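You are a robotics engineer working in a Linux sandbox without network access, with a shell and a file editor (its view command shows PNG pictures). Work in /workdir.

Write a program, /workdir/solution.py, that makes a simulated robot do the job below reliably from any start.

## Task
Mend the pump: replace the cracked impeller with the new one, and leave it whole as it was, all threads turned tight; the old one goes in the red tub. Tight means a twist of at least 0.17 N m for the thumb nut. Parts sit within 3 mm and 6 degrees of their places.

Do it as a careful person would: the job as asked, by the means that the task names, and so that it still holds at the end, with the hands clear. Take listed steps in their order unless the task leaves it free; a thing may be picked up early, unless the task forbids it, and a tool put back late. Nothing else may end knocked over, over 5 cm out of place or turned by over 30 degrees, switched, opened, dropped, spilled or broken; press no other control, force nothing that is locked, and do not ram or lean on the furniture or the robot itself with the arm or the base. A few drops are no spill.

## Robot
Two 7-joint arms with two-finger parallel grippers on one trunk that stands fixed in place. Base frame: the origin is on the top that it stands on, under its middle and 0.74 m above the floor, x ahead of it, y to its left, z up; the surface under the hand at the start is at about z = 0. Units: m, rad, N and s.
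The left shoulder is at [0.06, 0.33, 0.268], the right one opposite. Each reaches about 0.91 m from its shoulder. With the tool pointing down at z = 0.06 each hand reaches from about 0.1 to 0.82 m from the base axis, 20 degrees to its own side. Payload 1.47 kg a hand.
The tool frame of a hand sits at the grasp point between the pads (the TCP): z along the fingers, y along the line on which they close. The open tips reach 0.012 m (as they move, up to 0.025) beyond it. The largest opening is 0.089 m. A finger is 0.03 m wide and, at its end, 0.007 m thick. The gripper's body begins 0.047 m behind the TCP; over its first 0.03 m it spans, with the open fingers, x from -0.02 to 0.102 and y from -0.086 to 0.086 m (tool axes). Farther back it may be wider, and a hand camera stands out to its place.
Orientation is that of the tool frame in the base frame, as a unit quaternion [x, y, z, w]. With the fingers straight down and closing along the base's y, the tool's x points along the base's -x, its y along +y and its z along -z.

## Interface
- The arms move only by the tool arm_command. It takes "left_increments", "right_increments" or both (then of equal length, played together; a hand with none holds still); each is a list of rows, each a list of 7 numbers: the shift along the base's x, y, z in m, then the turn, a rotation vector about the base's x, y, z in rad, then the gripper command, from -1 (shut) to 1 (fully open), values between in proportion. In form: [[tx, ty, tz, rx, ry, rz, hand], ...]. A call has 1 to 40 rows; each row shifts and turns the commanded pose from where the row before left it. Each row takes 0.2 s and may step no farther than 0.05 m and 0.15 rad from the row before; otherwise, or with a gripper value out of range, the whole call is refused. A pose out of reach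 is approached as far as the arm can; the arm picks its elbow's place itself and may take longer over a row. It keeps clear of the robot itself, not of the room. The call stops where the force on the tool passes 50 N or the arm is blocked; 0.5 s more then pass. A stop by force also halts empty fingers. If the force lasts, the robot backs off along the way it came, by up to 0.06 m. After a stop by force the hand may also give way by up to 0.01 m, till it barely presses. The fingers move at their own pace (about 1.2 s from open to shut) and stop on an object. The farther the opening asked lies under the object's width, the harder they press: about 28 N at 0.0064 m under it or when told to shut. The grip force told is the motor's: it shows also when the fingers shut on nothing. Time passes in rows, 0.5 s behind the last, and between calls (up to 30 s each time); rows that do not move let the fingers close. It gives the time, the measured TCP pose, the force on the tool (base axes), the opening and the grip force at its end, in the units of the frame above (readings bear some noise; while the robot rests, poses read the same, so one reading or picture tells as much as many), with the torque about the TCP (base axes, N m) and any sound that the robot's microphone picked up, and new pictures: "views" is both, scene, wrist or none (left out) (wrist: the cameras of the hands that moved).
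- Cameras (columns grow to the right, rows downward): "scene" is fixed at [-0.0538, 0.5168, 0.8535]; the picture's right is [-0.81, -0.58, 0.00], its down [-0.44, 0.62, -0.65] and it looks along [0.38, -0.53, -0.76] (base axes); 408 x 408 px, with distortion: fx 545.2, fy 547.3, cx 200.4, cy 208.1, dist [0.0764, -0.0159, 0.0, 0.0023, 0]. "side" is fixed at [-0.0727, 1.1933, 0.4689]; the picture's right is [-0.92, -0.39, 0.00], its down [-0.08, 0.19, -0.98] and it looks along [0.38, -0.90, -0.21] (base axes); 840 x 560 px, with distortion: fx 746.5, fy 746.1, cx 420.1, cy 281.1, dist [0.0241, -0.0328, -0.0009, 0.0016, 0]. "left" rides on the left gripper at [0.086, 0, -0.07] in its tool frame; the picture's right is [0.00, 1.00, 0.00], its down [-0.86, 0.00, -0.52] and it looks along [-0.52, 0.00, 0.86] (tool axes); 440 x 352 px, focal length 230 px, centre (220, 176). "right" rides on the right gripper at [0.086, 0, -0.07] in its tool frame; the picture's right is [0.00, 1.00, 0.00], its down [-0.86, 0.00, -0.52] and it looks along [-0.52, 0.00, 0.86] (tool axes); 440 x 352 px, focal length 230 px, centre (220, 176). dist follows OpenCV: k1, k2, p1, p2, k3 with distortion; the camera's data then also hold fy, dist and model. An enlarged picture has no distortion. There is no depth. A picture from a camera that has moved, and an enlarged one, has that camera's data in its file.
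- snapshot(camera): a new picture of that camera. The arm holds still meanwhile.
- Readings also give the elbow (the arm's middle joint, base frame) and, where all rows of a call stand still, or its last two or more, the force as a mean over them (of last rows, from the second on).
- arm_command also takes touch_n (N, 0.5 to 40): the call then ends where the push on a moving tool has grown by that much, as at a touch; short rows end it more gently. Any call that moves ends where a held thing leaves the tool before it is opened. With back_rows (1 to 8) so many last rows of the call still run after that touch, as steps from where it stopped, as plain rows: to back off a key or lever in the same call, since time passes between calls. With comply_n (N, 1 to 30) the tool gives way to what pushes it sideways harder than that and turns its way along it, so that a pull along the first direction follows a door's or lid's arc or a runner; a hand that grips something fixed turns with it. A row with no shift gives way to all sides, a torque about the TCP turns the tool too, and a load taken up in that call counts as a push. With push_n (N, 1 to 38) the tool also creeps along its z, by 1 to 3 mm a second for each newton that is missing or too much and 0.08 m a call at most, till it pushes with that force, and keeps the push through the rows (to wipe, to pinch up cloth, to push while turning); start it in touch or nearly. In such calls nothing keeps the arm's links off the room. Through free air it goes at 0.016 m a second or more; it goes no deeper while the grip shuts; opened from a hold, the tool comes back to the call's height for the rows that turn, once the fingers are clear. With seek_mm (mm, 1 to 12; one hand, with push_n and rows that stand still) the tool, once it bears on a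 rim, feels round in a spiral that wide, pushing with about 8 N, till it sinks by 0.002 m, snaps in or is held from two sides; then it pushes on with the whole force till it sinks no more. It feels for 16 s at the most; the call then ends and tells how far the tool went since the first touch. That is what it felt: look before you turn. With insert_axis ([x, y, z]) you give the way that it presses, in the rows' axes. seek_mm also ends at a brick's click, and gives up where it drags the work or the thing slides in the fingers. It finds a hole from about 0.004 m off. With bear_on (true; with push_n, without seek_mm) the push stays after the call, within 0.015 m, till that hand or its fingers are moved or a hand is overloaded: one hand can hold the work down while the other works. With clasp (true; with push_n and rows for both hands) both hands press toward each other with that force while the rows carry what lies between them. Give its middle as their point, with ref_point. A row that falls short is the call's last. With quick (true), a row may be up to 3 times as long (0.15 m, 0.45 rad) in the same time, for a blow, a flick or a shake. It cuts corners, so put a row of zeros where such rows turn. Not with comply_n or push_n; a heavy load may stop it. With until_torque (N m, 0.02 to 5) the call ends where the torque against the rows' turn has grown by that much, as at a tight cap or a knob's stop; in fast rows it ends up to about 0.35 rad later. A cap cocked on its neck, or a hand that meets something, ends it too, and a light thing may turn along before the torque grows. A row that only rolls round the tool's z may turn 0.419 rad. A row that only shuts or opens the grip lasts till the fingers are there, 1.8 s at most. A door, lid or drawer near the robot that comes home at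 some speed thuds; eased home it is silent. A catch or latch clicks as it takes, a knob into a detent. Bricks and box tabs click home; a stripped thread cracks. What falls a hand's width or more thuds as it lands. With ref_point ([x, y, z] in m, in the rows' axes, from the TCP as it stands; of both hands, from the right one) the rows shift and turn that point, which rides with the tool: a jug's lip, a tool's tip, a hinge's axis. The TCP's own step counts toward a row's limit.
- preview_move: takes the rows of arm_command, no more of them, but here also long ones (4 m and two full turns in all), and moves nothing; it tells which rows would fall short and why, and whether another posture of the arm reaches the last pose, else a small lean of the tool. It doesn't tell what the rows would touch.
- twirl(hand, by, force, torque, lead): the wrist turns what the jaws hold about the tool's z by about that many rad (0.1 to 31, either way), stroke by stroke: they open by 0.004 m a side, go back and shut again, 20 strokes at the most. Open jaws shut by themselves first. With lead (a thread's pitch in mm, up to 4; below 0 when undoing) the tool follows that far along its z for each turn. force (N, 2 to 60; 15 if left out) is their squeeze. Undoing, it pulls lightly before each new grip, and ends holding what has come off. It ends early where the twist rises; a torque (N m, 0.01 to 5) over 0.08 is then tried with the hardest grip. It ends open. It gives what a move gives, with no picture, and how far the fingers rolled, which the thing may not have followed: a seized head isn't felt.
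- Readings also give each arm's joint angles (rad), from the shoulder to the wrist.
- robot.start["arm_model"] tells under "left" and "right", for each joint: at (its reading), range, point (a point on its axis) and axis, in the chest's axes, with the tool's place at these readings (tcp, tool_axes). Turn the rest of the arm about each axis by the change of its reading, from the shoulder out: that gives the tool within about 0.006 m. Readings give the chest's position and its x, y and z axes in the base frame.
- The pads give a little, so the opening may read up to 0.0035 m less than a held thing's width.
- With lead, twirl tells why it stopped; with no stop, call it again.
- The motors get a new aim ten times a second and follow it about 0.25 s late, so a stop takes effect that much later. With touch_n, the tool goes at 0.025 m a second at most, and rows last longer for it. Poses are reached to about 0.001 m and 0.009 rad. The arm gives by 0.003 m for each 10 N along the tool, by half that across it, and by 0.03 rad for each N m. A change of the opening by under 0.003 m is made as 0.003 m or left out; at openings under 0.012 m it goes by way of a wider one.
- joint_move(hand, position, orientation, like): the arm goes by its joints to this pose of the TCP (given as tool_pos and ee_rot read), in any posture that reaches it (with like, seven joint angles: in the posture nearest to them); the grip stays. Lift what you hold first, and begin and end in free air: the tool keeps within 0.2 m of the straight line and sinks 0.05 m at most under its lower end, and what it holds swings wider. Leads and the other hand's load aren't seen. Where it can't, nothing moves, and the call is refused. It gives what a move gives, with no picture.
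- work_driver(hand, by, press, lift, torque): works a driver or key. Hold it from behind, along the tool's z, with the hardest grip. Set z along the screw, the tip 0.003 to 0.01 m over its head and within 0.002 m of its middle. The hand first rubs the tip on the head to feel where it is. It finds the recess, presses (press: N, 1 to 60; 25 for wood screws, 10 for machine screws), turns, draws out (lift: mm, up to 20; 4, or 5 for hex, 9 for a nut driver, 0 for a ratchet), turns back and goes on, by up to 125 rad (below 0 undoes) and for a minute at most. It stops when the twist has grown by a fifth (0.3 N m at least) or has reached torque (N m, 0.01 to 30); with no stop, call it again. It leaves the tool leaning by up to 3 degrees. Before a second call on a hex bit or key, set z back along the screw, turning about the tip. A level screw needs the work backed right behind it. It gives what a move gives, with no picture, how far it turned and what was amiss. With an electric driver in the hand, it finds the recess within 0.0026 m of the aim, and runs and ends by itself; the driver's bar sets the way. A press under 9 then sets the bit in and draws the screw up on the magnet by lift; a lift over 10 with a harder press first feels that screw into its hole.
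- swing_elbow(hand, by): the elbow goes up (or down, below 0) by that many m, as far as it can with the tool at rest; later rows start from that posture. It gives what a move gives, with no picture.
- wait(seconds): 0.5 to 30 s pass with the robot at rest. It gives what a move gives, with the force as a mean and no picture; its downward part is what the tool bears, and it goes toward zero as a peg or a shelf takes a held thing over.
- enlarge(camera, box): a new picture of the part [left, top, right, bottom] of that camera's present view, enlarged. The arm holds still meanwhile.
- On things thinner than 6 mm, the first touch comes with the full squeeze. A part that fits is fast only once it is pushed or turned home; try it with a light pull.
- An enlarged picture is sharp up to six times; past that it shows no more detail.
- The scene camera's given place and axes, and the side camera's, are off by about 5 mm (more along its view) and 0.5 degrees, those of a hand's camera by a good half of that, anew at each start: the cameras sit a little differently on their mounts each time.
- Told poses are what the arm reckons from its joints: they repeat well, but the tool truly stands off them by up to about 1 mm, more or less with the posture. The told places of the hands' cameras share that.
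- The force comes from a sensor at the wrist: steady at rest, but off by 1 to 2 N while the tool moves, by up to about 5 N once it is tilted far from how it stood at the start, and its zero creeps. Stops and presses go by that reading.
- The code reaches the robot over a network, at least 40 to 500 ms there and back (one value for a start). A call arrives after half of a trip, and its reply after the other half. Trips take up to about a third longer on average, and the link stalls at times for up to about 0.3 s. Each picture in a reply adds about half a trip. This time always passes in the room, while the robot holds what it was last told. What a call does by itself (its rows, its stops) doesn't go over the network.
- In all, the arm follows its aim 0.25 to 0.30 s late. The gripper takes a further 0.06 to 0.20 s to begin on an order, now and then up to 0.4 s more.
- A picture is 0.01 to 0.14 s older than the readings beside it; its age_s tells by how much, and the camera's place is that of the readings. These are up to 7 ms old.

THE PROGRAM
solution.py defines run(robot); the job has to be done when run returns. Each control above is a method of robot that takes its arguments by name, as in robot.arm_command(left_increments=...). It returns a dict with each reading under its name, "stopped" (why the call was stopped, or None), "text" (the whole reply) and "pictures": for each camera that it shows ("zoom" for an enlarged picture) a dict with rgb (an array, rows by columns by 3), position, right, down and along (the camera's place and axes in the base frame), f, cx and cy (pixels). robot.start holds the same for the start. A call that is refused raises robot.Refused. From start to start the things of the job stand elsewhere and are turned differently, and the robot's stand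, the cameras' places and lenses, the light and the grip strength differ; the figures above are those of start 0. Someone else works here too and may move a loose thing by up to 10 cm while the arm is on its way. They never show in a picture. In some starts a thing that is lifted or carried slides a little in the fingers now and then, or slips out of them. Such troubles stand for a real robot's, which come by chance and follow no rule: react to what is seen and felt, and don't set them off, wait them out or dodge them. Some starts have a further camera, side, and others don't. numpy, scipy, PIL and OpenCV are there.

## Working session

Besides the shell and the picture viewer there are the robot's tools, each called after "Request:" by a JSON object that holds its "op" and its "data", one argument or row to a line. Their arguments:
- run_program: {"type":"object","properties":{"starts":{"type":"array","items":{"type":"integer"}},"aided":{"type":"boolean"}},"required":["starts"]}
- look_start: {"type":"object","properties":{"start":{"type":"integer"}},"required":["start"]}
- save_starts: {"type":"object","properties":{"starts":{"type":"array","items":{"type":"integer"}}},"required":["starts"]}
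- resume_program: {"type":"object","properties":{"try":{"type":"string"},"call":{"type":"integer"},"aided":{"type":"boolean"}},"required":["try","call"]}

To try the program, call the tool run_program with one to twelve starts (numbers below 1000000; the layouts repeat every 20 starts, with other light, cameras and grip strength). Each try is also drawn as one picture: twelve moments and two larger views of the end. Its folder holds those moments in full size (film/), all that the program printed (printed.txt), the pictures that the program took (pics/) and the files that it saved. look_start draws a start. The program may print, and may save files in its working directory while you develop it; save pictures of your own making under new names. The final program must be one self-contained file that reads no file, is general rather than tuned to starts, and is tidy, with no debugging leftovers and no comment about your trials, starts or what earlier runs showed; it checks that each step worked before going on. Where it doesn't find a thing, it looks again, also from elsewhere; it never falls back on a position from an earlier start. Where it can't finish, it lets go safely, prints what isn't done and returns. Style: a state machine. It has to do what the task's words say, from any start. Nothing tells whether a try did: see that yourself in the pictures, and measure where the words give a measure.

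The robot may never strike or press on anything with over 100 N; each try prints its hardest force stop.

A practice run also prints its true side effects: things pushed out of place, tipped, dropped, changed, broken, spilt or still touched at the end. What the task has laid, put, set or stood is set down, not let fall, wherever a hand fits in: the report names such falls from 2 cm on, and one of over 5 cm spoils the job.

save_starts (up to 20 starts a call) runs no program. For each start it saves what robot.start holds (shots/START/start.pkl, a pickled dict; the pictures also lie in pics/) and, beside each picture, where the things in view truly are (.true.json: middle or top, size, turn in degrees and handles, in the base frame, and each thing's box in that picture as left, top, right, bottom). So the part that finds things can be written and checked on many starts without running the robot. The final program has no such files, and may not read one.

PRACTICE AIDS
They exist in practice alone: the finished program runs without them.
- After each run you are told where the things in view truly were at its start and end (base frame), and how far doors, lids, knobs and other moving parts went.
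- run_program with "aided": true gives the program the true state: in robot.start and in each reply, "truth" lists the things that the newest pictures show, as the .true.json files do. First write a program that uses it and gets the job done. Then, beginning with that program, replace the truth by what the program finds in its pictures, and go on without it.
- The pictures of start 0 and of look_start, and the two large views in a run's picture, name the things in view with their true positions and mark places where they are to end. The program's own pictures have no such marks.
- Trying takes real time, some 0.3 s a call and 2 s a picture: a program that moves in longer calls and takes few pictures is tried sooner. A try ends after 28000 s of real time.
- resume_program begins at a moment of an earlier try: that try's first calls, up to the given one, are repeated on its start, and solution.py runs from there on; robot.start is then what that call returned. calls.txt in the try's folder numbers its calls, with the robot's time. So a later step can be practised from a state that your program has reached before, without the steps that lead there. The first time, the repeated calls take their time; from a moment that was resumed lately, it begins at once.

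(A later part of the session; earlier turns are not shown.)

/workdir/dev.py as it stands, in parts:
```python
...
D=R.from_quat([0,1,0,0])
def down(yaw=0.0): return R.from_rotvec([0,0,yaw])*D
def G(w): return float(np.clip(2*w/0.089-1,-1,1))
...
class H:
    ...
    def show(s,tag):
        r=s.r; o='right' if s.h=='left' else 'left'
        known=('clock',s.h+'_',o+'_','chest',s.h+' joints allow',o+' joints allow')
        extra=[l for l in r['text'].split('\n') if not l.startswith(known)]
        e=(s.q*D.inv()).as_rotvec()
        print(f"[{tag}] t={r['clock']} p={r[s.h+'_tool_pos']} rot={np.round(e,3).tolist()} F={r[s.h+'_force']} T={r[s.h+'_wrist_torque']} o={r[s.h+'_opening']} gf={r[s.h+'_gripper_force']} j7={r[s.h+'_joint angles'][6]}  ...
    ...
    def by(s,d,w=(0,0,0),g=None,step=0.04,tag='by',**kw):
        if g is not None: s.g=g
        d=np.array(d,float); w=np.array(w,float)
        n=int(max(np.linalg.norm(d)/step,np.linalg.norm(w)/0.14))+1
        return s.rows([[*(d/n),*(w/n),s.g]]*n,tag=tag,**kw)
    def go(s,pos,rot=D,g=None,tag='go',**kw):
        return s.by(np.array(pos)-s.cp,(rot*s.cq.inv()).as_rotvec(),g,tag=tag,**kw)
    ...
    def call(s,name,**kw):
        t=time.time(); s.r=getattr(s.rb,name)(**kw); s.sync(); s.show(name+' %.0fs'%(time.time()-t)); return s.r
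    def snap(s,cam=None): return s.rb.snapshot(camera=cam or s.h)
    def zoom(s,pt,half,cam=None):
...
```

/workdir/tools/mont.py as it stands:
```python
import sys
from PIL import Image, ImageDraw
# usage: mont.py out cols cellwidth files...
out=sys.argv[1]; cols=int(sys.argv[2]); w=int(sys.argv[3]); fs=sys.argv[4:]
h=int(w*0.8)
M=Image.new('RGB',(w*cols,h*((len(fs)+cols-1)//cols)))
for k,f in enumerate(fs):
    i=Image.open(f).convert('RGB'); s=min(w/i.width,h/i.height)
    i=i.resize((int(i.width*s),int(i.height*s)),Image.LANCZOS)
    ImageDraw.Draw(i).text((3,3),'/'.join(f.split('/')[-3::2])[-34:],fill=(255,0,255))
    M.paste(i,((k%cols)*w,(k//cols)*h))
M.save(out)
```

View /tmp/m.png

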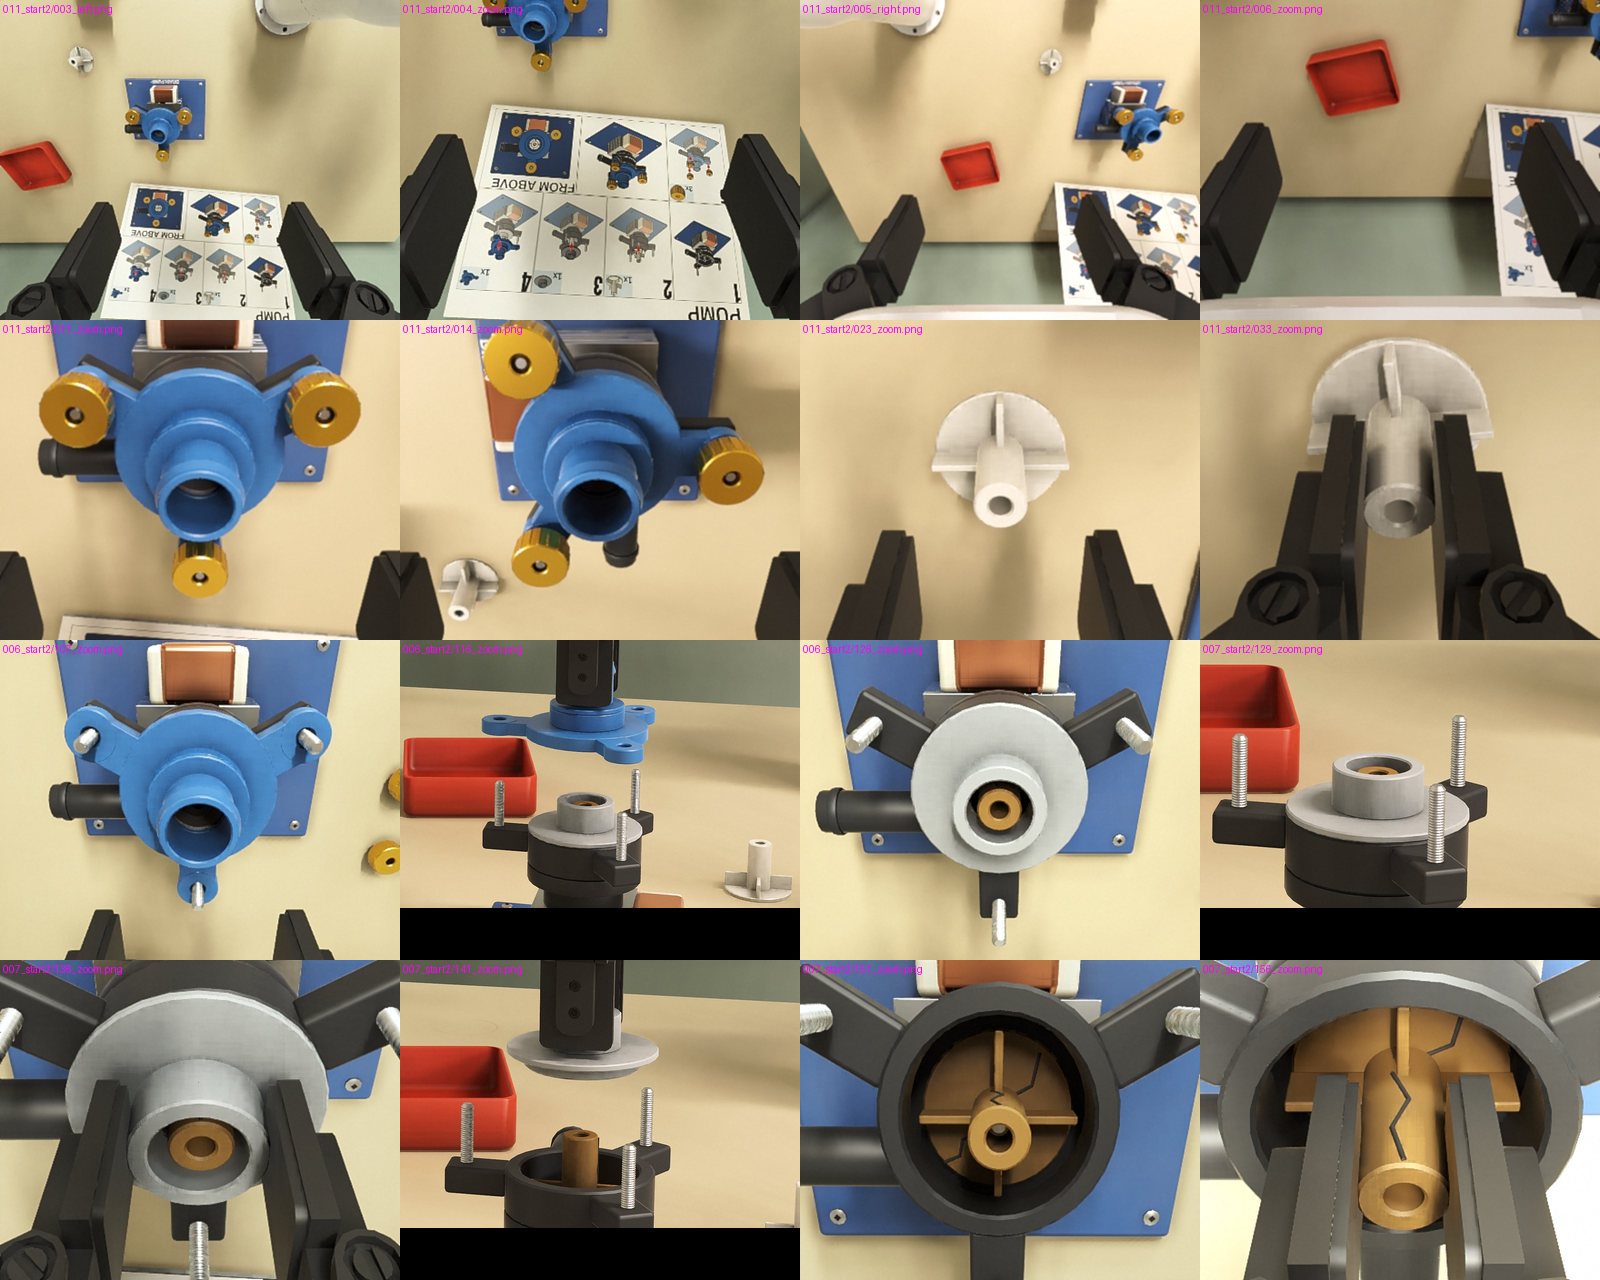

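```bash
mkdir -p /workdir/w && cd /workdir && cat > w/v0.py <<'E'
import numpy as np, cv2, pickle, json
from PIL import Image
class View:
    def __init__(s,pic):
        s.rgb=np.asarray(pic['rgb'],np.float32); s.f=pic['f']; s.c=np.array([pic['cx'],pic['cy']])-0.5
        s.pos=np.array(pic['position'],float); s.ax=np.array([pic['right'],pic['down'],pic['along']],float).T
    def project(s,P):
        q=(np.asarray(P)-s.pos)@s.ax
        return s.c+s.f*q[...,:2]/q[...,2:]
    def top(s,c,half,res):
        n=int(round(half/res)); g=np.arange(-n,n+1)*res
        X,Y=np.meshgrid(c[0]+g,c[1]+g,indexing='ij')
        uv=s.project(np.dstack([X,Y,np.full_like(X,c[2])])).astype(np.float32)
        return cv2.remap(s.rgb,uv[...,0],uv[...,1],cv2.INTER_LINEAR)
def load(f):
    p=json.load(open(f[:-4]+'.json')); p['rgb']=np.array(Image.open(f).convert('RGB')); return p
E
cat runs/011_start2/pics/011_zoom.json; python - <<'E'
import sys; sys.path.insert(0,'/workdir/w')
from v0 import *
tiles=[]
for s in (0,2,3,4,5,6,7,9):
    d=pickle.load(open(f'runs/011_start{s}/data.pkl','rb'))
    e=[x for x in d if x['tag']=='pump'][0]
    v=View(e['pic']); row=[]
    for t in e['truth']:
        if t['name']=='thumb nut': row.append(v.top([*t['centre'][:2],0.119],0.02,0.0002))
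    while len(row)<3: row.append(row[0]*0)
    t=[t for t in e['truth'] if t['name']=='pump cover'][0]
    row.append(v.top([t['centre'][0]-0.013,t['centre'][1],0.139],0.02,0.0002))
    tiles.append(np.vstack(row))
Image.fromarray(np.hstack(tiles).astype(np.uint8)).save('/tmp/m.png')
import pickle
for s in range(20):
    d=pickle.load(open(f'shots/{s}/start.pkl','rb'))
    print(s,d['left_tool_pos'],d['right_tool_pos'],d['left_joint angles'],d['right_joint angles'],np.round(d['chest position'],3))
E
```

```text
{"position": [0.1861, 0.0996, 0.2595], "right": [-0.0021, 1.0, 0.0003], "down": [0.8553, 0.0016, 0.5181], "along": [0.5181, 0.0013, -0.8553], "f": 484.2, "cx": 221.1, "cy": 174.9, "age_s": 0.023}0 [0.3481, 0.3051, 0.3869] [0.3906, -0.0279, 0.3266] [1.115, -0.827, -0.576, 2.1, -0.421, 1.763, -2.525] [0.782, -0.108, -0.038, 1.878, -0.003, 1.372, -2.396] [-0.    -0.     0.268]
1 [0.3312, 0.4471, 0.3903] [0.39, 0.031, 0.3379] [-0.908, -0.63, 0.318, 2.096, 0.185, 1.651, 2.508] [2.662, -0.553, -1.447, 1.655, -0.548, 1.564, -1.902] [-0.    -0.     0.268]
2 [0.3512, 0.1731, 0.3868] [0.3651, -0.1412, 0.3368] [1.112, -0.541, -0.428, 2.03, -0.215, 1.609, -2.412] [1.037, -0.445, -0.379, 2.122, -0.162, 1.438, -2.429] [-0.     0.     0.268]
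3 [0.3854, 0.0693, 0.3656] [0.3661, -0.2834, 0.3447] [0.642, -0.201, 0.03, 1.861, 0.005, 1.482, -2.471] [1.246, -0.848, -0.679, 2.19, -0.49, 1.662, -2.435] [-0.     0.     0.268]
4 [0.3542, 0.1672, 0.3527] [0.3652, -0.1416, 0.3629] [1.065, -0.531, -0.408, 2.128, -0.204, 1.51, -2.421] [1.019, -0.433, -0.358, 2.042, -0.147, 1.508, -2.44] [-0.    -0.     0.268]
5 [0.4255, 0.4794, 0.3492] [0.3193, 0.0247, 0.3871] [-0.674, -0.291, 0.241, 1.983, 0.068, 1.442, 2.69] [1.173, -0.117, -0.213, 1.71, -0.024, 1.546, -2.182] [ 0.    -0.     0.268]
6 [0.3498, 0.1763, 0.3265] [0.381, -0.091, 0.3654] [1.08, -0.583, -0.438, 2.231, -0.239, 1.452, -2.405] [0.817, -0.262, -0.148, 1.916, -0.038, 1.482, -2.464] [ 0.    -0.     0.268]
7 [0.2971, 0.2558, 0.4121] [0.4936, -0.0261, 0.3416] [1.133, -0.838, -0.412, 2.093, -0.316, 1.829, -2.379] [0.361, 0.188, 0.286, 1.492, -0.054, 1.468, -2.492] [-0.     0.     0.268]
8 [0.419, 0.4379, 0.3322] [0.3193, 0.0269, 0.3674] [-1.035, -0.442, 0.59, 2.087, 0.244, 1.433, 2.618] [0.86, -0.119, 0.075, 1.772, 0.009, 1.487, -2.206] [0.    0.    0.268]
9 [0.373, 0.2736, 0.3417] [0.3849, -0.0729, 0.3305] [1.258, -0.806, -0.691, 2.182, -0.48, 1.63, -2.435] [0.696, -0.22, -0.024, 1.981, -0.005, 1.381, -2.468] [ 0.    -0.     0.268]
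10 [0.3576, 0.1594, 0.3306] [0.372, -0.1232, 0.3412] [1.1, -0.522, -0.44, 2.182, -0.216, 1.443, -2.402] [1.009, -0.379, -0.342, 2.068, -0.126, 1.433, -2.435] [0.    0.    0.268]
11 [0.3526, 0.1702, 0.416] [0.3549, -0.1658, 0.3883] [1.131, -0.503, -0.429, 1.916, -0.202, 1.686, -2.416] [1.134, -0.517, -0.44, 2.005, -0.211, 1.609, -2.403] [ 0.    -0.     0.268]
12 [0.3578, 0.1576, 0.3678] [0.3805, -0.0909, 0.3927] [1.089, -0.496, -0.412, 2.061, -0.194, 1.543, -2.417] [0.834, -0.244, -0.161, 1.82, -0.042, 1.564, -2.463] [ 0.    -0.     0.268]
13 [0.4221, 0.4833, 0.3144] [0.4624, -0.0089, 0.3809] [-0.531, -0.293, 0.112, 2.091, 0.033, 1.342, 2.712] [0.454, 0.157, 0.25, 1.417, -0.038, 1.573, -2.442] [0.    0.    0.268]
14 [0.2889, 0.2644, 0.4112] [0.3834, -0.0814, 0.3343] [1.122, -0.878, -0.403, 2.114, -0.319, 1.848, -2.374] [0.759, -0.243, -0.091, 1.99, -0.023, 1.393, -2.466] [-0.    -0.     0.268]
15 [0.3888, 0.3838, 0.3702] [0.3917, -0.0131, 0.4141] [-0.993, -0.609, 0.569, 2.072, 0.314, 1.597, 2.642] [0.681, -0.024, 0.08, 1.532, 0.002, 1.634, -2.381] [0.    0.    0.268]
16 [0.3186, 0.2281, 0.4016] [0.3169, -0.0464, 0.3777] [1.152, -0.744, -0.44, 2.082, -0.298, 1.747, -2.375] [0.721, -0.311, 0.093, 1.927, 0.028, 1.525, -2.335] [ 0.    -0.     0.268]
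17 [0.4021, 0.229, 0.3258] [0.3723, -0.1222, 0.3501] [1.447, -0.712, -0.819, 2.133, -0.499, 1.546, -2.36] [1.016, -0.375, -0.346, 2.039, -0.124, 1.457, -2.435] [0.    0.    0.268]
18 [0.3844, 0.2572, 0.3994] [0.3808, -0.0908, 0.3522] [1.494, -0.789, -0.738, 1.948, -0.513, 1.799, -2.346] [0.808, -0.267, -0.143, 1.958, -0.038, 1.445, -2.468] [0.    0.    0.268]
19 [0.3506, 0.3023, 0.3861] [0.3839, -0.0778, 0.3537] [0.977, -0.754, -0.52, 2.105, -0.351, 1.712, -2.613] [0.742, -0.229, -0.07, 1.92, -0.016, 1.449, -2.466] [0.    0.    0.268]
```

View /tmp/m.png

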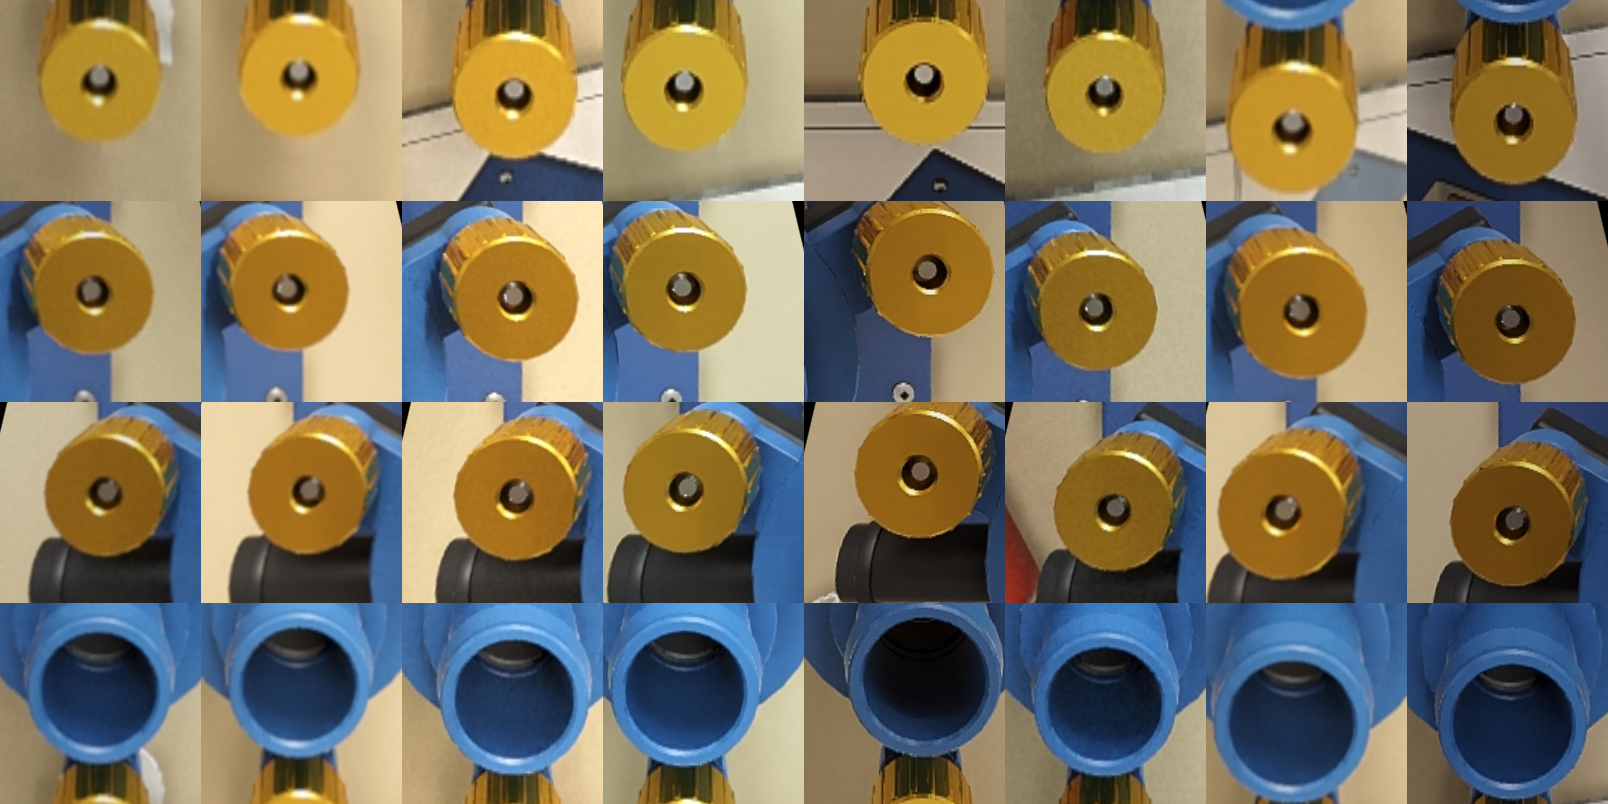

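```bash
cd /workdir && cat >> w/v0.py <<'E'
RES=0.0002
def field(img,sig=1.2,g0=4.0):
    b=cv2.GaussianBlur(img,(0,0),sig)
    gx=cv2.Sobel(b,cv2.CV_32F,0,1)/8; gy=cv2.Sobel(b,cv2.CV_32F,1,0)/8
    m=np.sqrt((gx*gx+gy*gy).sum(2))+1e-3
    k=1/(m*(m+g0))
    return (gx*gx-gy*gy).sum(2)*k,(2*gx*gy).sum(2)*k
def ringfit(v,c,rings,search=0.007,res=RES):
    rmax=max(r for r,*_ in rings)+0.002
    img=v.top(c,rmax+search,res); A,B=field(img)
    n=int(round(rmax/res)); KA=np.zeros((2*n+1,)*2,np.float32); KB=KA.copy()
    g=np.arange(-n,n+1)*res; X,Y=np.meshgrid(g,g,indexing='ij'); Rr=np.hypot(X,Y); T=np.arctan2(Y,X)
    for r,w in rings:
        k=np.exp(-0.5*((Rr-r)/(0.7*res))**2); k*=w/k.sum()
        KA+=k*np.cos(2*T); KB+=k*np.sin(2*T)
    S=(cv2.matchTemplate(A,KA.astype(np.float32),cv2.TM_CCORR)+cv2.matchTemplate(B,KB.astype(np.float32),cv2.TM_CCORR))/sum(w for r,w in rings)
    i,j=np.unravel_index(S[1:-1,1:-1].argmax(),S[1:-1,1:-1].shape); i+=1;j+=1
    sub=lambda a,b,c:0.5*(a-c)/(a-2*b+c)
    m=(S.shape[0]-1)/2
    return np.array([c[0]+(i+sub(*S[i-1:i+2,j])-m)*res,c[1]+(j+sub(*S[i,j-1:j+2])-m)*res,c[2]]),S[i,j]
def polar(v,c,rmax):
    # rows: angle relative to the direction away from the camera; columns: radius
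    img=v.top(c,rmax+0.002,0.0001); A,B=field(img,1.5,2); n=img.shape[0]//2
    a0=np.arctan2(c[1]-v.pos[1],c[0]-v.pos[0]); th=a0+np.linspace(-np.pi,np.pi,180)[:,None]; r=np.arange(int(rmax/0.0001))[None]
    mx=(n+r*np.sin(th)).astype(np.float32); my=(n+r*np.cos(th)).astype(np.float32)
    return cv2.remap(A,mx,my,1)*np.cos(2*th)+cv2.remap(B,mx,my,1)*np.sin(2*th)
E
python - <<'E'
import sys; sys.path.insert(0,'/workdir/w')
from v0 import *
acc={'nut':[],'spout':[],'hub':[],'held':[]}
for s in (0,2,3,4,5,6,7,8,9,10,11):
    d=pickle.load(open(f'runs/011_start{s}/data.pkl','rb'))
    for e in d:
        v=View(e['pic'])
        if e['tag']=='pump':
            for t in e['truth']:
                if t['name']=='thumb nut':
                    c,sc=ringfit(v,[*t['centre'][:2],0.119],[(0.0114,1),(0.0036,0.6)])
                    if sc>0.25: acc['nut'].append(polar(v,c,0.026))
                if t['name']=='pump cover':
                    c,sc=ringfit(v,[t['centre'][0]-0.013,t['centre'][1],0.139],[(0.0115,1)]); acc['spout'].append(polar(v,c,0.026))
        if e['tag'] in('imp','held'):
            for t in e['truth']:
                if t['name']=='new impeller':
                    c,sc=ringfit(v,[*t['centre'][:2],t['foot_top_z'][1]],[(0.0035,1),(0.0078,1)]); acc['hub' if e['tag']=='imp' else 'held'].append(polar(v,c,0.026))
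rows=[]
for k,a in acc.items():
    m=np.mean(a,0); rows.append(m); p=m.mean(0)
    print(k,len(a),[(i/10,round(float(p[i]),2)) for i in range(5,200) if p[i]>p[i-1] and p[i]>=p[i+1] and p[i]>0.15])
im=np.clip(np.vstack([np.hstack(rows[:2]),np.hstack(rows[2:])])*300,0,255).astype(np.uint8)
im=cv2.resize(im,None,fx=2.5,fy=2)
Image.fromarray(im).save('/tmp/m.png')
E
```

```text
nut 99 [(1.9, 0.37), (3.5, 0.74), (11.7, 0.55), (12.3, 0.57)]
spout 33 [(11.8, 0.74), (14.3, 0.61)]
hub 66 [(3.4, 0.89), (7.9, 0.67)]
held 66 [(3.4, 0.54), (7.9, 0.36)]
```

View /tmp/m.png

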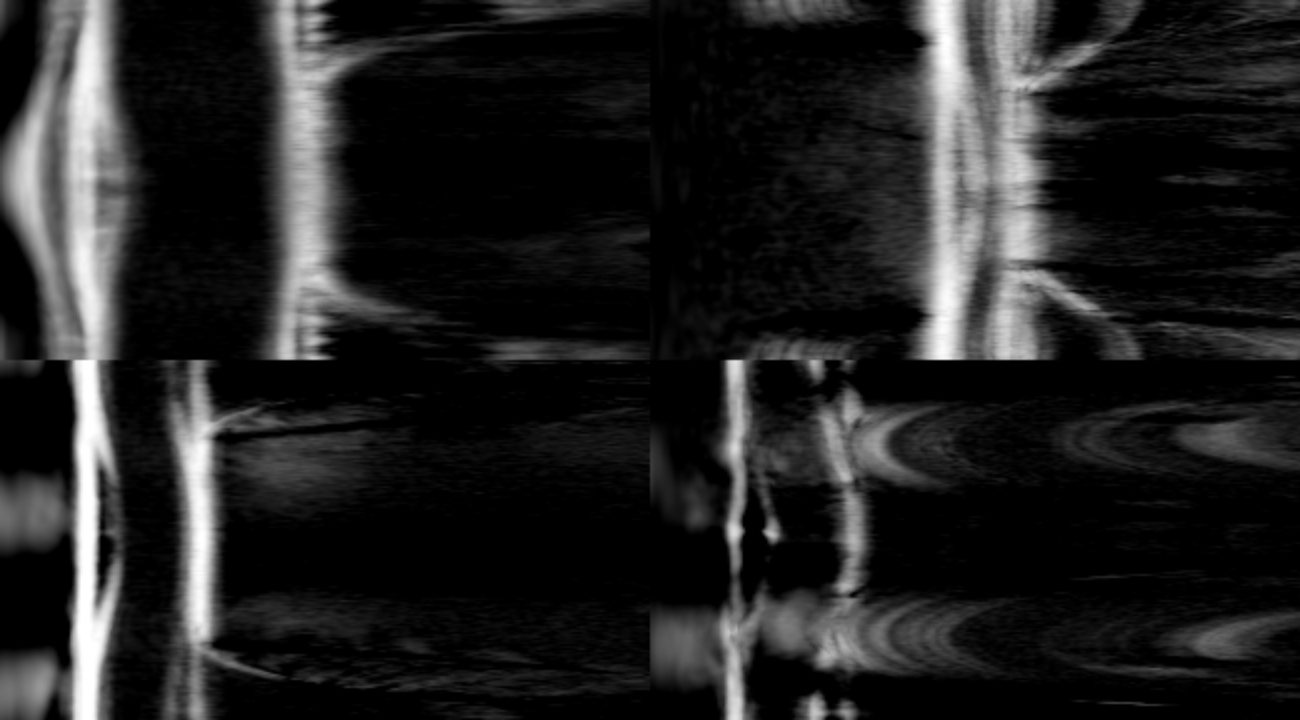

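```bash
cd /workdir; python tools/mont.py /tmp/m.png 3 540 runs/006_start2/pics/{031_zoom,128_zoom}.png runs/007_start2/pics/{167_zoom,177_zoom,178_zoom,180_zoom,182_zoom}.png runs/011_start0/pics/033_zoom.png runs/011_start6/pics/033_zoom.png
```

```text
Traceback (most recent call last):
  File "/workdir/tools/mont.py", line 8, in <module>
    i=Image.open(f).convert('RGB'); s=min(w/i.width,h/i.height)
      ~~~~~~~~~~^^^
FileNotFoundError: [Errno 2] No such file or directory: 'runs/011_start6/pics/033_zoom.png'
```

View /tmp/m.png

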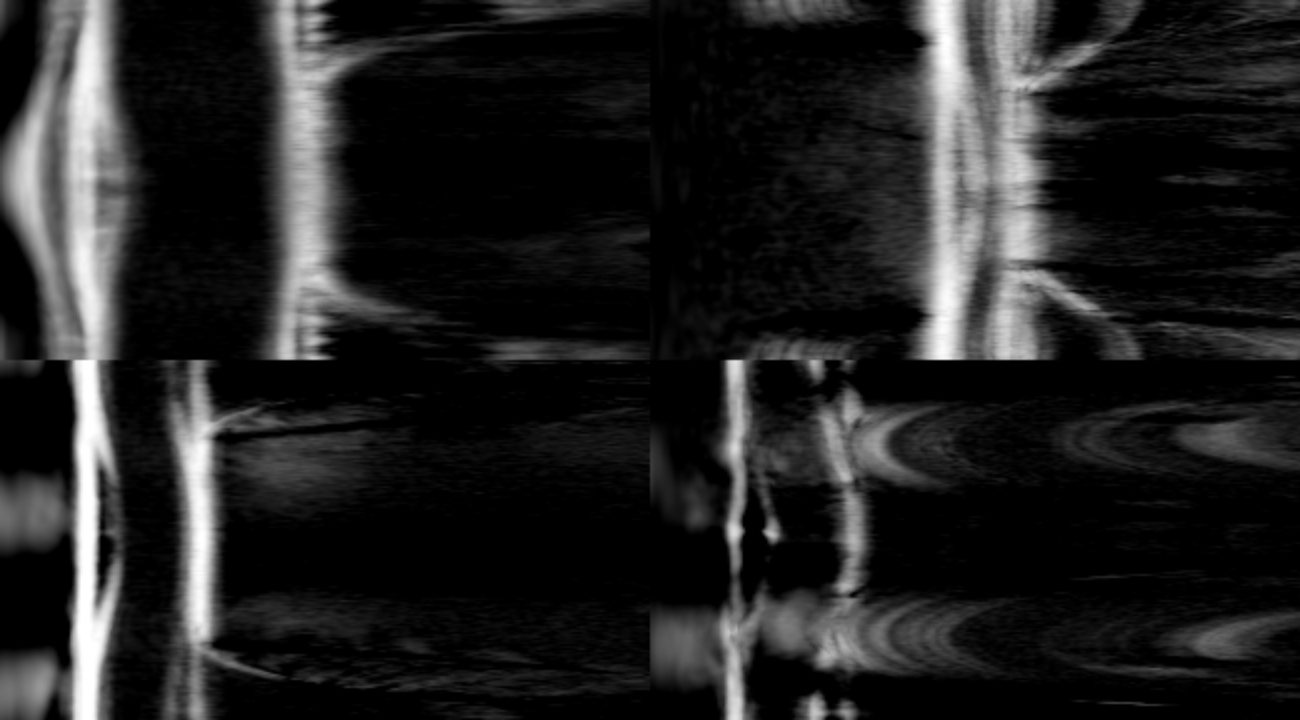

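```bash
cd /workdir; python tools/mont.py /tmp/m.png 4 420 runs/006_start2/pics/{031_zoom,128_zoom}.png runs/007_start2/pics/{167_zoom,177_zoom,178_zoom,180_zoom,182_zoom}.png runs/011_start0/pics/033_zoom.png
```

```text
(no output)
```

View /tmp/m.png

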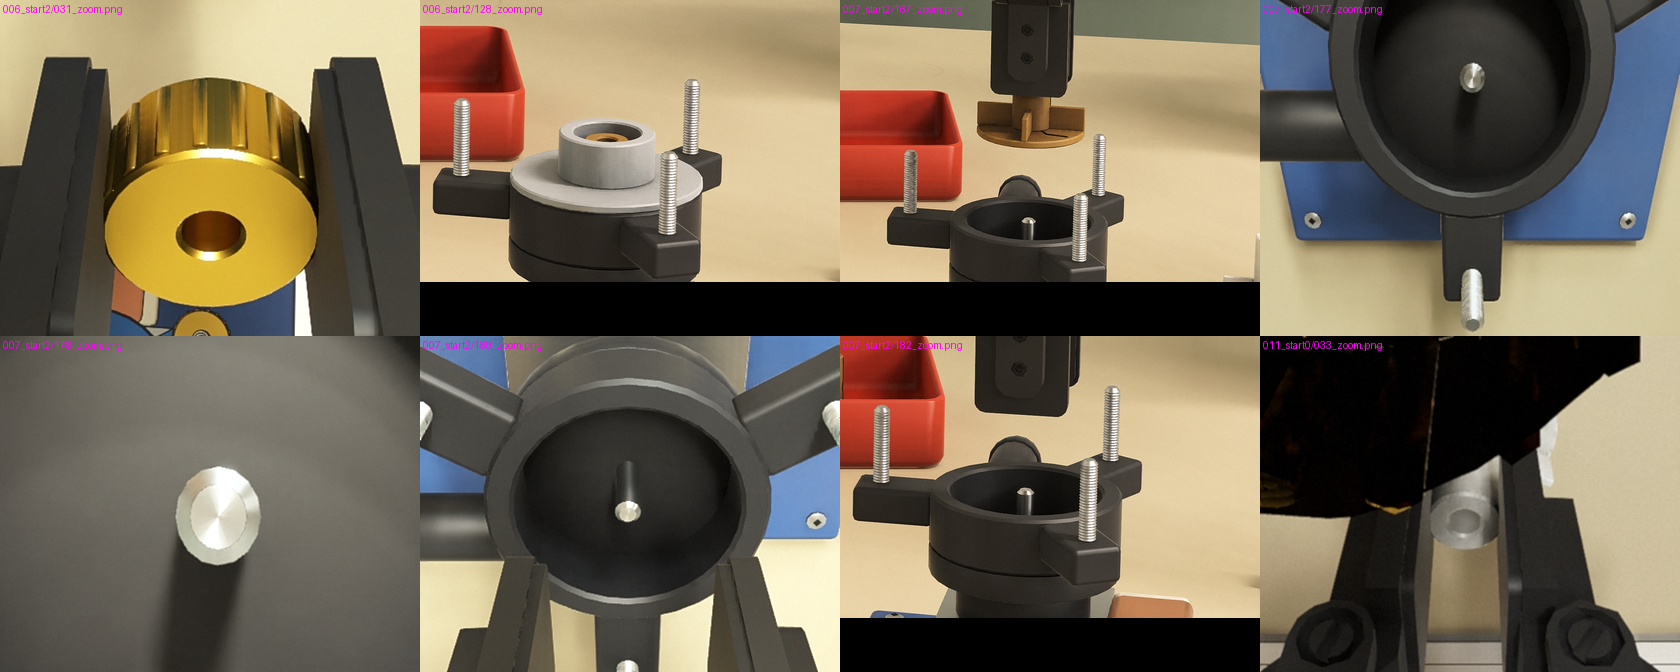

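```bash
cd /workdir && cat > solution.py <<'E'
import sys,pickle; sys.path.insert(0,'/workdir')
from dev import *
def run(robot):
    log=open('log.txt','w'); so=sys.stdout; sys.stdout=log
    data=[]
    L=H(robot,'left'); h=H(robot,'right'); L.verbose=h.verbose=False
    def keep(tag,r):
        pic=list(r['pictures'].values())[0]
        data.append(dict(tag=tag,pic=pic,p=h.p,q=h.q.as_quat(),truth=r.get('truth')))
        pickle.dump(data,open('data.pkl','wb'))
        return r
    try:
        L.call('joint_move',hand='left',position=[0.30,0.50,0.42],orientation=[0,1,0,0],like=[1.2,-0.8,-1.2,2.0,-0.7,1.5,-2.5])
    except robot.Refused as e: print('refused',e)
    print(L.r['left_joint angles'],L.r['left_elbow'])
    T={}
    for pos,yaw in (([0.19,0.10,0.42],0),([0.19,-0.14,0.42],0),([0.36,0.1,0.42],-1.57),([0.36,-0.1,0.42],-3.1)):
        h.go(pos,down(yaw)); h.show('survey'); print(h.r['right_joint angles'])
        r=keep('survey',h.snap())
        for t in r['truth']:
            if 'centre' in t: T[t['name']]=t
    px,py=T['inlet plate']['centre'][:2] if 'inlet plate' in T else np.array(T['pump cover']['centre'][:2])-[0.013,0]
    c=np.array([px,py,0.119])
    h.go([px,py,0.42],down(-1.57))
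    h.go([px+0.05,py,0.33],down(0),g=G(0.06)); keep('over',h.snap())
    for z,yaw in ((0.24,0),(0.185,0),(0.185,-1.57),(0.185,-3.1),(0.24,-3.1)):
        h.go([px,py,z],down(yaw)); h.show('pump'); print(h.r['right_joint angles'])
        keep('pump',h.zoom(c,0.062))
    h.go([px,py,0.2],down(-1.57)); h.go([px,py,0.2],down(0))
    for n in ([0.052,0],[-0.026,0.045]):
        tgt=np.array([px+n[0],py+n[1],0.175]); off=np.zeros(3)
        for mode in ('up','side'):
            off=np.zeros(3)
            for k in range(4):
                h.go(tgt+off+([0,0,0.015] if mode=='up' else [0.006,-0.004,0.015]))
                h.go(tgt+off,step=0.005); e=h.p-tgt; r1=(h.q*D.inv()).as_rotvec()
                out=[]
                for j in range(2):
                    h.by([0,0,-0.005],step=0.002); out.append(np.round((h.p-tgt-[0,0,-0.005*(j+1)])*1e3,1))
                print(mode,k,'off',np.round(off*1e3,1),'err',np.round(e*1e3,1),*out,np.round(r1*1e3),np.round((h.q*D.inv()).as_rotvec()*1e3))
                off-=e
        off=np.zeros(3); h.go(tgt+[0,0,0.015]); h.go(tgt,step=0.005)
        for k in range(6):
            e=h.p-tgt; print('integ',np.round(off*1e3,1),np.round(e*1e3,1),np.round((h.q*D.inv()).as_rotvec()*1e3)); off-=0.8*e; h.go(tgt+off)
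    log.close(); sys.stdout=so
E
```

```text
(no output)
```

Request:
{"op": "run_program", "data": {
  "starts": [1,4,5,11,13,15],
  "aided": true
}}

```text
start 1: the program ran to its end; ended at 137 s after 104 calls; force stops 0; side effects: none; picture: runs/012_start1/film.png
truly, at the start (base frame, m): new impeller middle [0.327, 0.104, 0.018], turned -119.0 degrees; inlet plate middle [0.224, 0.2, 0.097], turned -90.0 degrees; pump cover middle [0.237, 0.2, 0.116], turned -90.0 degrees; thumb nut middle [0.276, 0.2, 0.11], turned -90.0 degrees; thumb nut middle [0.198, 0.245, 0.11], turned -90.0 degrees; thumb nut middle [0.198, 0.155, 0.11], turned -90.0 degrees; red tub top [0.194, -0.056, 0.004], turned -170.0 degrees; leaflet middle [0.497, 0.212, 0.133], turned -96.0 degrees; red tub middle [0.194, -0.056, 0.018], turned -170.0 degrees
truly, at the end (base frame, m): new impeller middle [0.327, 0.104, 0.018], turned -119.0 degrees; inlet plate middle [0.224, 0.2, 0.097], turned -90.0 degrees; pump cover middle [0.237, 0.2, 0.116], turned -90.0 degrees; thumb nut middle [0.276, 0.2, 0.11], turned -90.0 degrees; thumb nut middle [0.198, 0.245, 0.11], turned -90.0 degrees; thumb nut middle [0.198, 0.155, 0.11], turned -90.0 degrees; cracked impeller middle [0.224, 0.2, 0.088], turned -90.0 degrees; leaflet middle [0.497, 0.212, 0.133], turned -96.0 degrees; red tub middle [0.194, -0.056, 0.018], turned -170.0 degrees

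start 4: the program ran to its end; ended at 126 s after 104 calls; force stops 0; side effects: none; picture: runs/012_start4/film.png
truly, at the start (base frame, m): new impeller middle [0.285, -0.082, 0.018], turned -108.0 degrees; inlet plate middle [0.174, 0.05, 0.097], turned -90.0 degrees; pump cover middle [0.187, 0.05, 0.116], turned -90.0 degrees; thumb nut middle [0.226, 0.05, 0.11], turned -90.0 degrees; thumb nut middle [0.148, 0.095, 0.11], turned -90.0 degrees; thumb nut middle [0.148, 0.005, 0.11], turned -90.0 degrees; red tub top [0.159, -0.164, 0.004], turned -98.0 degrees; leaflet middle [0.462, 0.122, 0.133], turned -80.0 degrees; red tub middle [0.159, -0.164, 0.018], turned -98.0 degrees
truly, at the end (base frame, m): new impeller middle [0.285, -0.082, 0.018], turned -108.0 degrees; inlet plate middle [0.174, 0.05, 0.097], turned -90.0 degrees; pump cover middle [0.187, 0.05, 0.116], turned -90.0 degrees; thumb nut middle [0.226, 0.05, 0.11], turned -90.0 degrees; thumb nut middle [0.148, 0.095, 0.11], turned -90.0 degrees; thumb nut middle [0.148, 0.005, 0.11], turned -90.0 degrees; cracked impeller middle [0.174, 0.05, 0.088], turned -90.0 degrees; red tub top [0.159, -0.164, 0.004], turned -98.0 degrees; red tub middle [0.159, -0.164, 0.018], turned -98.0 degrees; leaflet middle [0.462, 0.122, 0.133], turned -80.0 degrees

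start 5: the program ran to its end; ended at 130 s after 104 calls; force stops 0; side effects: none; picture: runs/012_start5/film.png
truly, at the start (base frame, m): new impeller middle [0.409, 0.093, 0.018], turned -85.0 degrees; inlet plate middle [0.324, 0.2, 0.097], turned -90.0 degrees; pump cover middle [0.337, 0.2, 0.116], turned -90.0 degrees; thumb nut middle [0.376, 0.2, 0.11], turned -90.0 degrees; thumb nut middle [0.298, 0.245, 0.11], turned -90.0 degrees; thumb nut middle [0.298, 0.155, 0.11], turned -90.0 degrees; red tub top [0.169, 0.034, 0.004], turned 23.0 degrees; red tub middle [0.169, 0.034, 0.018], turned 23.0 degrees; leaflet middle [0.588, 0.199, 0.133], turned -89.0 degrees
truly, at the end (base frame, m): new impeller middle [0.409, 0.093, 0.018], turned -85.0 degrees; inlet plate middle [0.324, 0.2, 0.097], turned -90.0 degrees; pump cover middle [0.337, 0.2, 0.116], turned -90.0 degrees; thumb nut middle [0.376, 0.2, 0.11], turned -90.0 degrees; thumb nut middle [0.298, 0.245, 0.11], turned -90.0 degrees; thumb nut middle [0.298, 0.155, 0.11], turned -90.0 degrees; cracked impeller middle [0.324, 0.2, 0.088], turned -90.0 degrees; red tub top [0.169, 0.034, 0.004], turned 23.0 degrees; red tub middle [0.169, 0.034, 0.018], turned 23.0 degrees; leaflet middle [0.588, 0.199, 0.133], turned -89.0 degrees

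start 11: the program ran to its end; ended at 120 s after 104 calls; force stops 0; side effects: none; picture: runs/012_start11/film.png
truly, at the start (base frame, m): new impeller middle [0.437, 0.076, 0.018], turned -179.0 degrees; inlet plate middle [0.324, 0.05, 0.097], turned -90.0 degrees; pump cover middle [0.337, 0.05, 0.116], turned -90.0 degrees; thumb nut middle [0.376, 0.05, 0.11], turned -90.0 degrees; thumb nut middle [0.298, 0.095, 0.11], turned -90.0 degrees; thumb nut middle [0.298, 0.005, 0.11], turned -90.0 degrees; cracked impeller middle [0.324, 0.05, 0.088], turned -90.0 degrees; red tub top [0.366, -0.183, 0.004], turned -119.0 degrees; red tub middle [0.366, -0.183, 0.018], turned -119.0 degrees
truly, at the end (base frame, m): new impeller middle [0.437, 0.076, 0.018], turned -179.0 degrees; inlet plate middle [0.324, 0.05, 0.097], turned -90.0 degrees; pump cover middle [0.337, 0.05, 0.116], turned -90.0 degrees; thumb nut middle [0.376, 0.05, 0.11], turned -90.0 degrees; thumb nut middle [0.298, 0.095, 0.11], turned -90.0 degrees; thumb nut middle [0.298, 0.005, 0.11], turned -90.0 degrees; cracked impeller middle [0.324, 0.05, 0.088], turned -90.0 degrees; red tub top [0.366, -0.183, 0.004], turned -119.0 degrees; red tub middle [0.366, -0.183, 0.018], turned -119.0 degrees; leaflet middle [0.637, 0.029, 0.133], turned -90.0 degrees

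start 13: the program ran to its end; ended at 131 s after 104 calls; force stops 0; side effects: none; picture: runs/012_start13/film.png
truly, at the start (base frame, m): new impeller middle [0.163, 0.009, 0.018], turned 167.0 degrees; inlet plate middle [0.224, 0.2, 0.097], turned -90.0 degrees; pump cover middle [0.237, 0.2, 0.116], turned -90.0 degrees; thumb nut middle [0.276, 0.2, 0.11], turned -90.0 degrees; thumb nut middle [0.198, 0.245, 0.11], turned -90.0 degrees; thumb nut middle [0.198, 0.155, 0.11], turned -90.0 degrees; red tub top [0.236, -0.16, 0.004], turned -90.0 degrees; leaflet middle [0.518, 0.163, 0.133], turned -103.0 degrees
truly, at the end (base frame, m): new impeller middle [0.163, 0.009, 0.018], turned 167.0 degrees; inlet plate middle [0.224, 0.2, 0.097], turned -90.0 degrees; pump cover middle [0.237, 0.2, 0.116], turned -90.0 degrees; thumb nut middle [0.276, 0.2, 0.11], turned -90.0 degrees; thumb nut middle [0.198, 0.245, 0.11], turned -90.0 degrees; thumb nut middle [0.198, 0.155, 0.11], turned -90.0 degrees; cracked impeller middle [0.224, 0.2, 0.088], turned -90.0 degrees; red tub top [0.236, -0.16, 0.004], turned -90.0 degrees; leaflet middle [0.518, 0.163, 0.133], turned -103.0 degrees; red tub middle [0.236, -0.16, 0.018], turned -90.0 degrees

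start 15: the program ran to its end; ended at 157 s after 104 calls; force stops 0; side effects: none; picture: runs/012_start15/film.png
truly, at the start (base frame, m): new impeller middle [0.301, -0.044, 0.018], turned 90.0 degrees; inlet plate middle [0.274, 0.15, 0.097], turned -90.0 degrees; pump cover middle [0.287, 0.15, 0.116], turned -90.0 degrees; thumb nut middle [0.326, 0.15, 0.11], turned -90.0 degrees; thumb nut middle [0.248, 0.195, 0.11], turned -90.0 degrees; thumb nut middle [0.248, 0.105, 0.11], turned -90.0 degrees; cracked impeller middle [0.274, 0.15, 0.088], turned -90.0 degrees; red tub top [0.183, -0.076, 0.004], turned -66.0 degrees; leaflet middle [0.506, 0.116, 0.133], turned -107.0 degrees
truly, at the end (base frame, m): new impeller middle [0.301, -0.044, 0.018], turned 90.0 degrees; inlet plate middle [0.274, 0.15, 0.097], turned -90.0 degrees; pump cover middle [0.287, 0.15, 0.116], turned -90.0 degrees; thumb nut middle [0.326, 0.15, 0.11], turned -90.0 degrees; thumb nut middle [0.248, 0.195, 0.11], turned -90.0 degrees; thumb nut middle [0.248, 0.105, 0.11], turned -90.0 degrees; cracked impeller middle [0.274, 0.15, 0.088], turned -90.0 degrees; red tub top [0.183, -0.076, 0.004], turned -66.0 degrees; leaflet middle [0.506, 0.116, 0.133], turned -107.0 degrees; red tub middle [0.183, -0.076, 0.018], turned -66.0 degrees
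```

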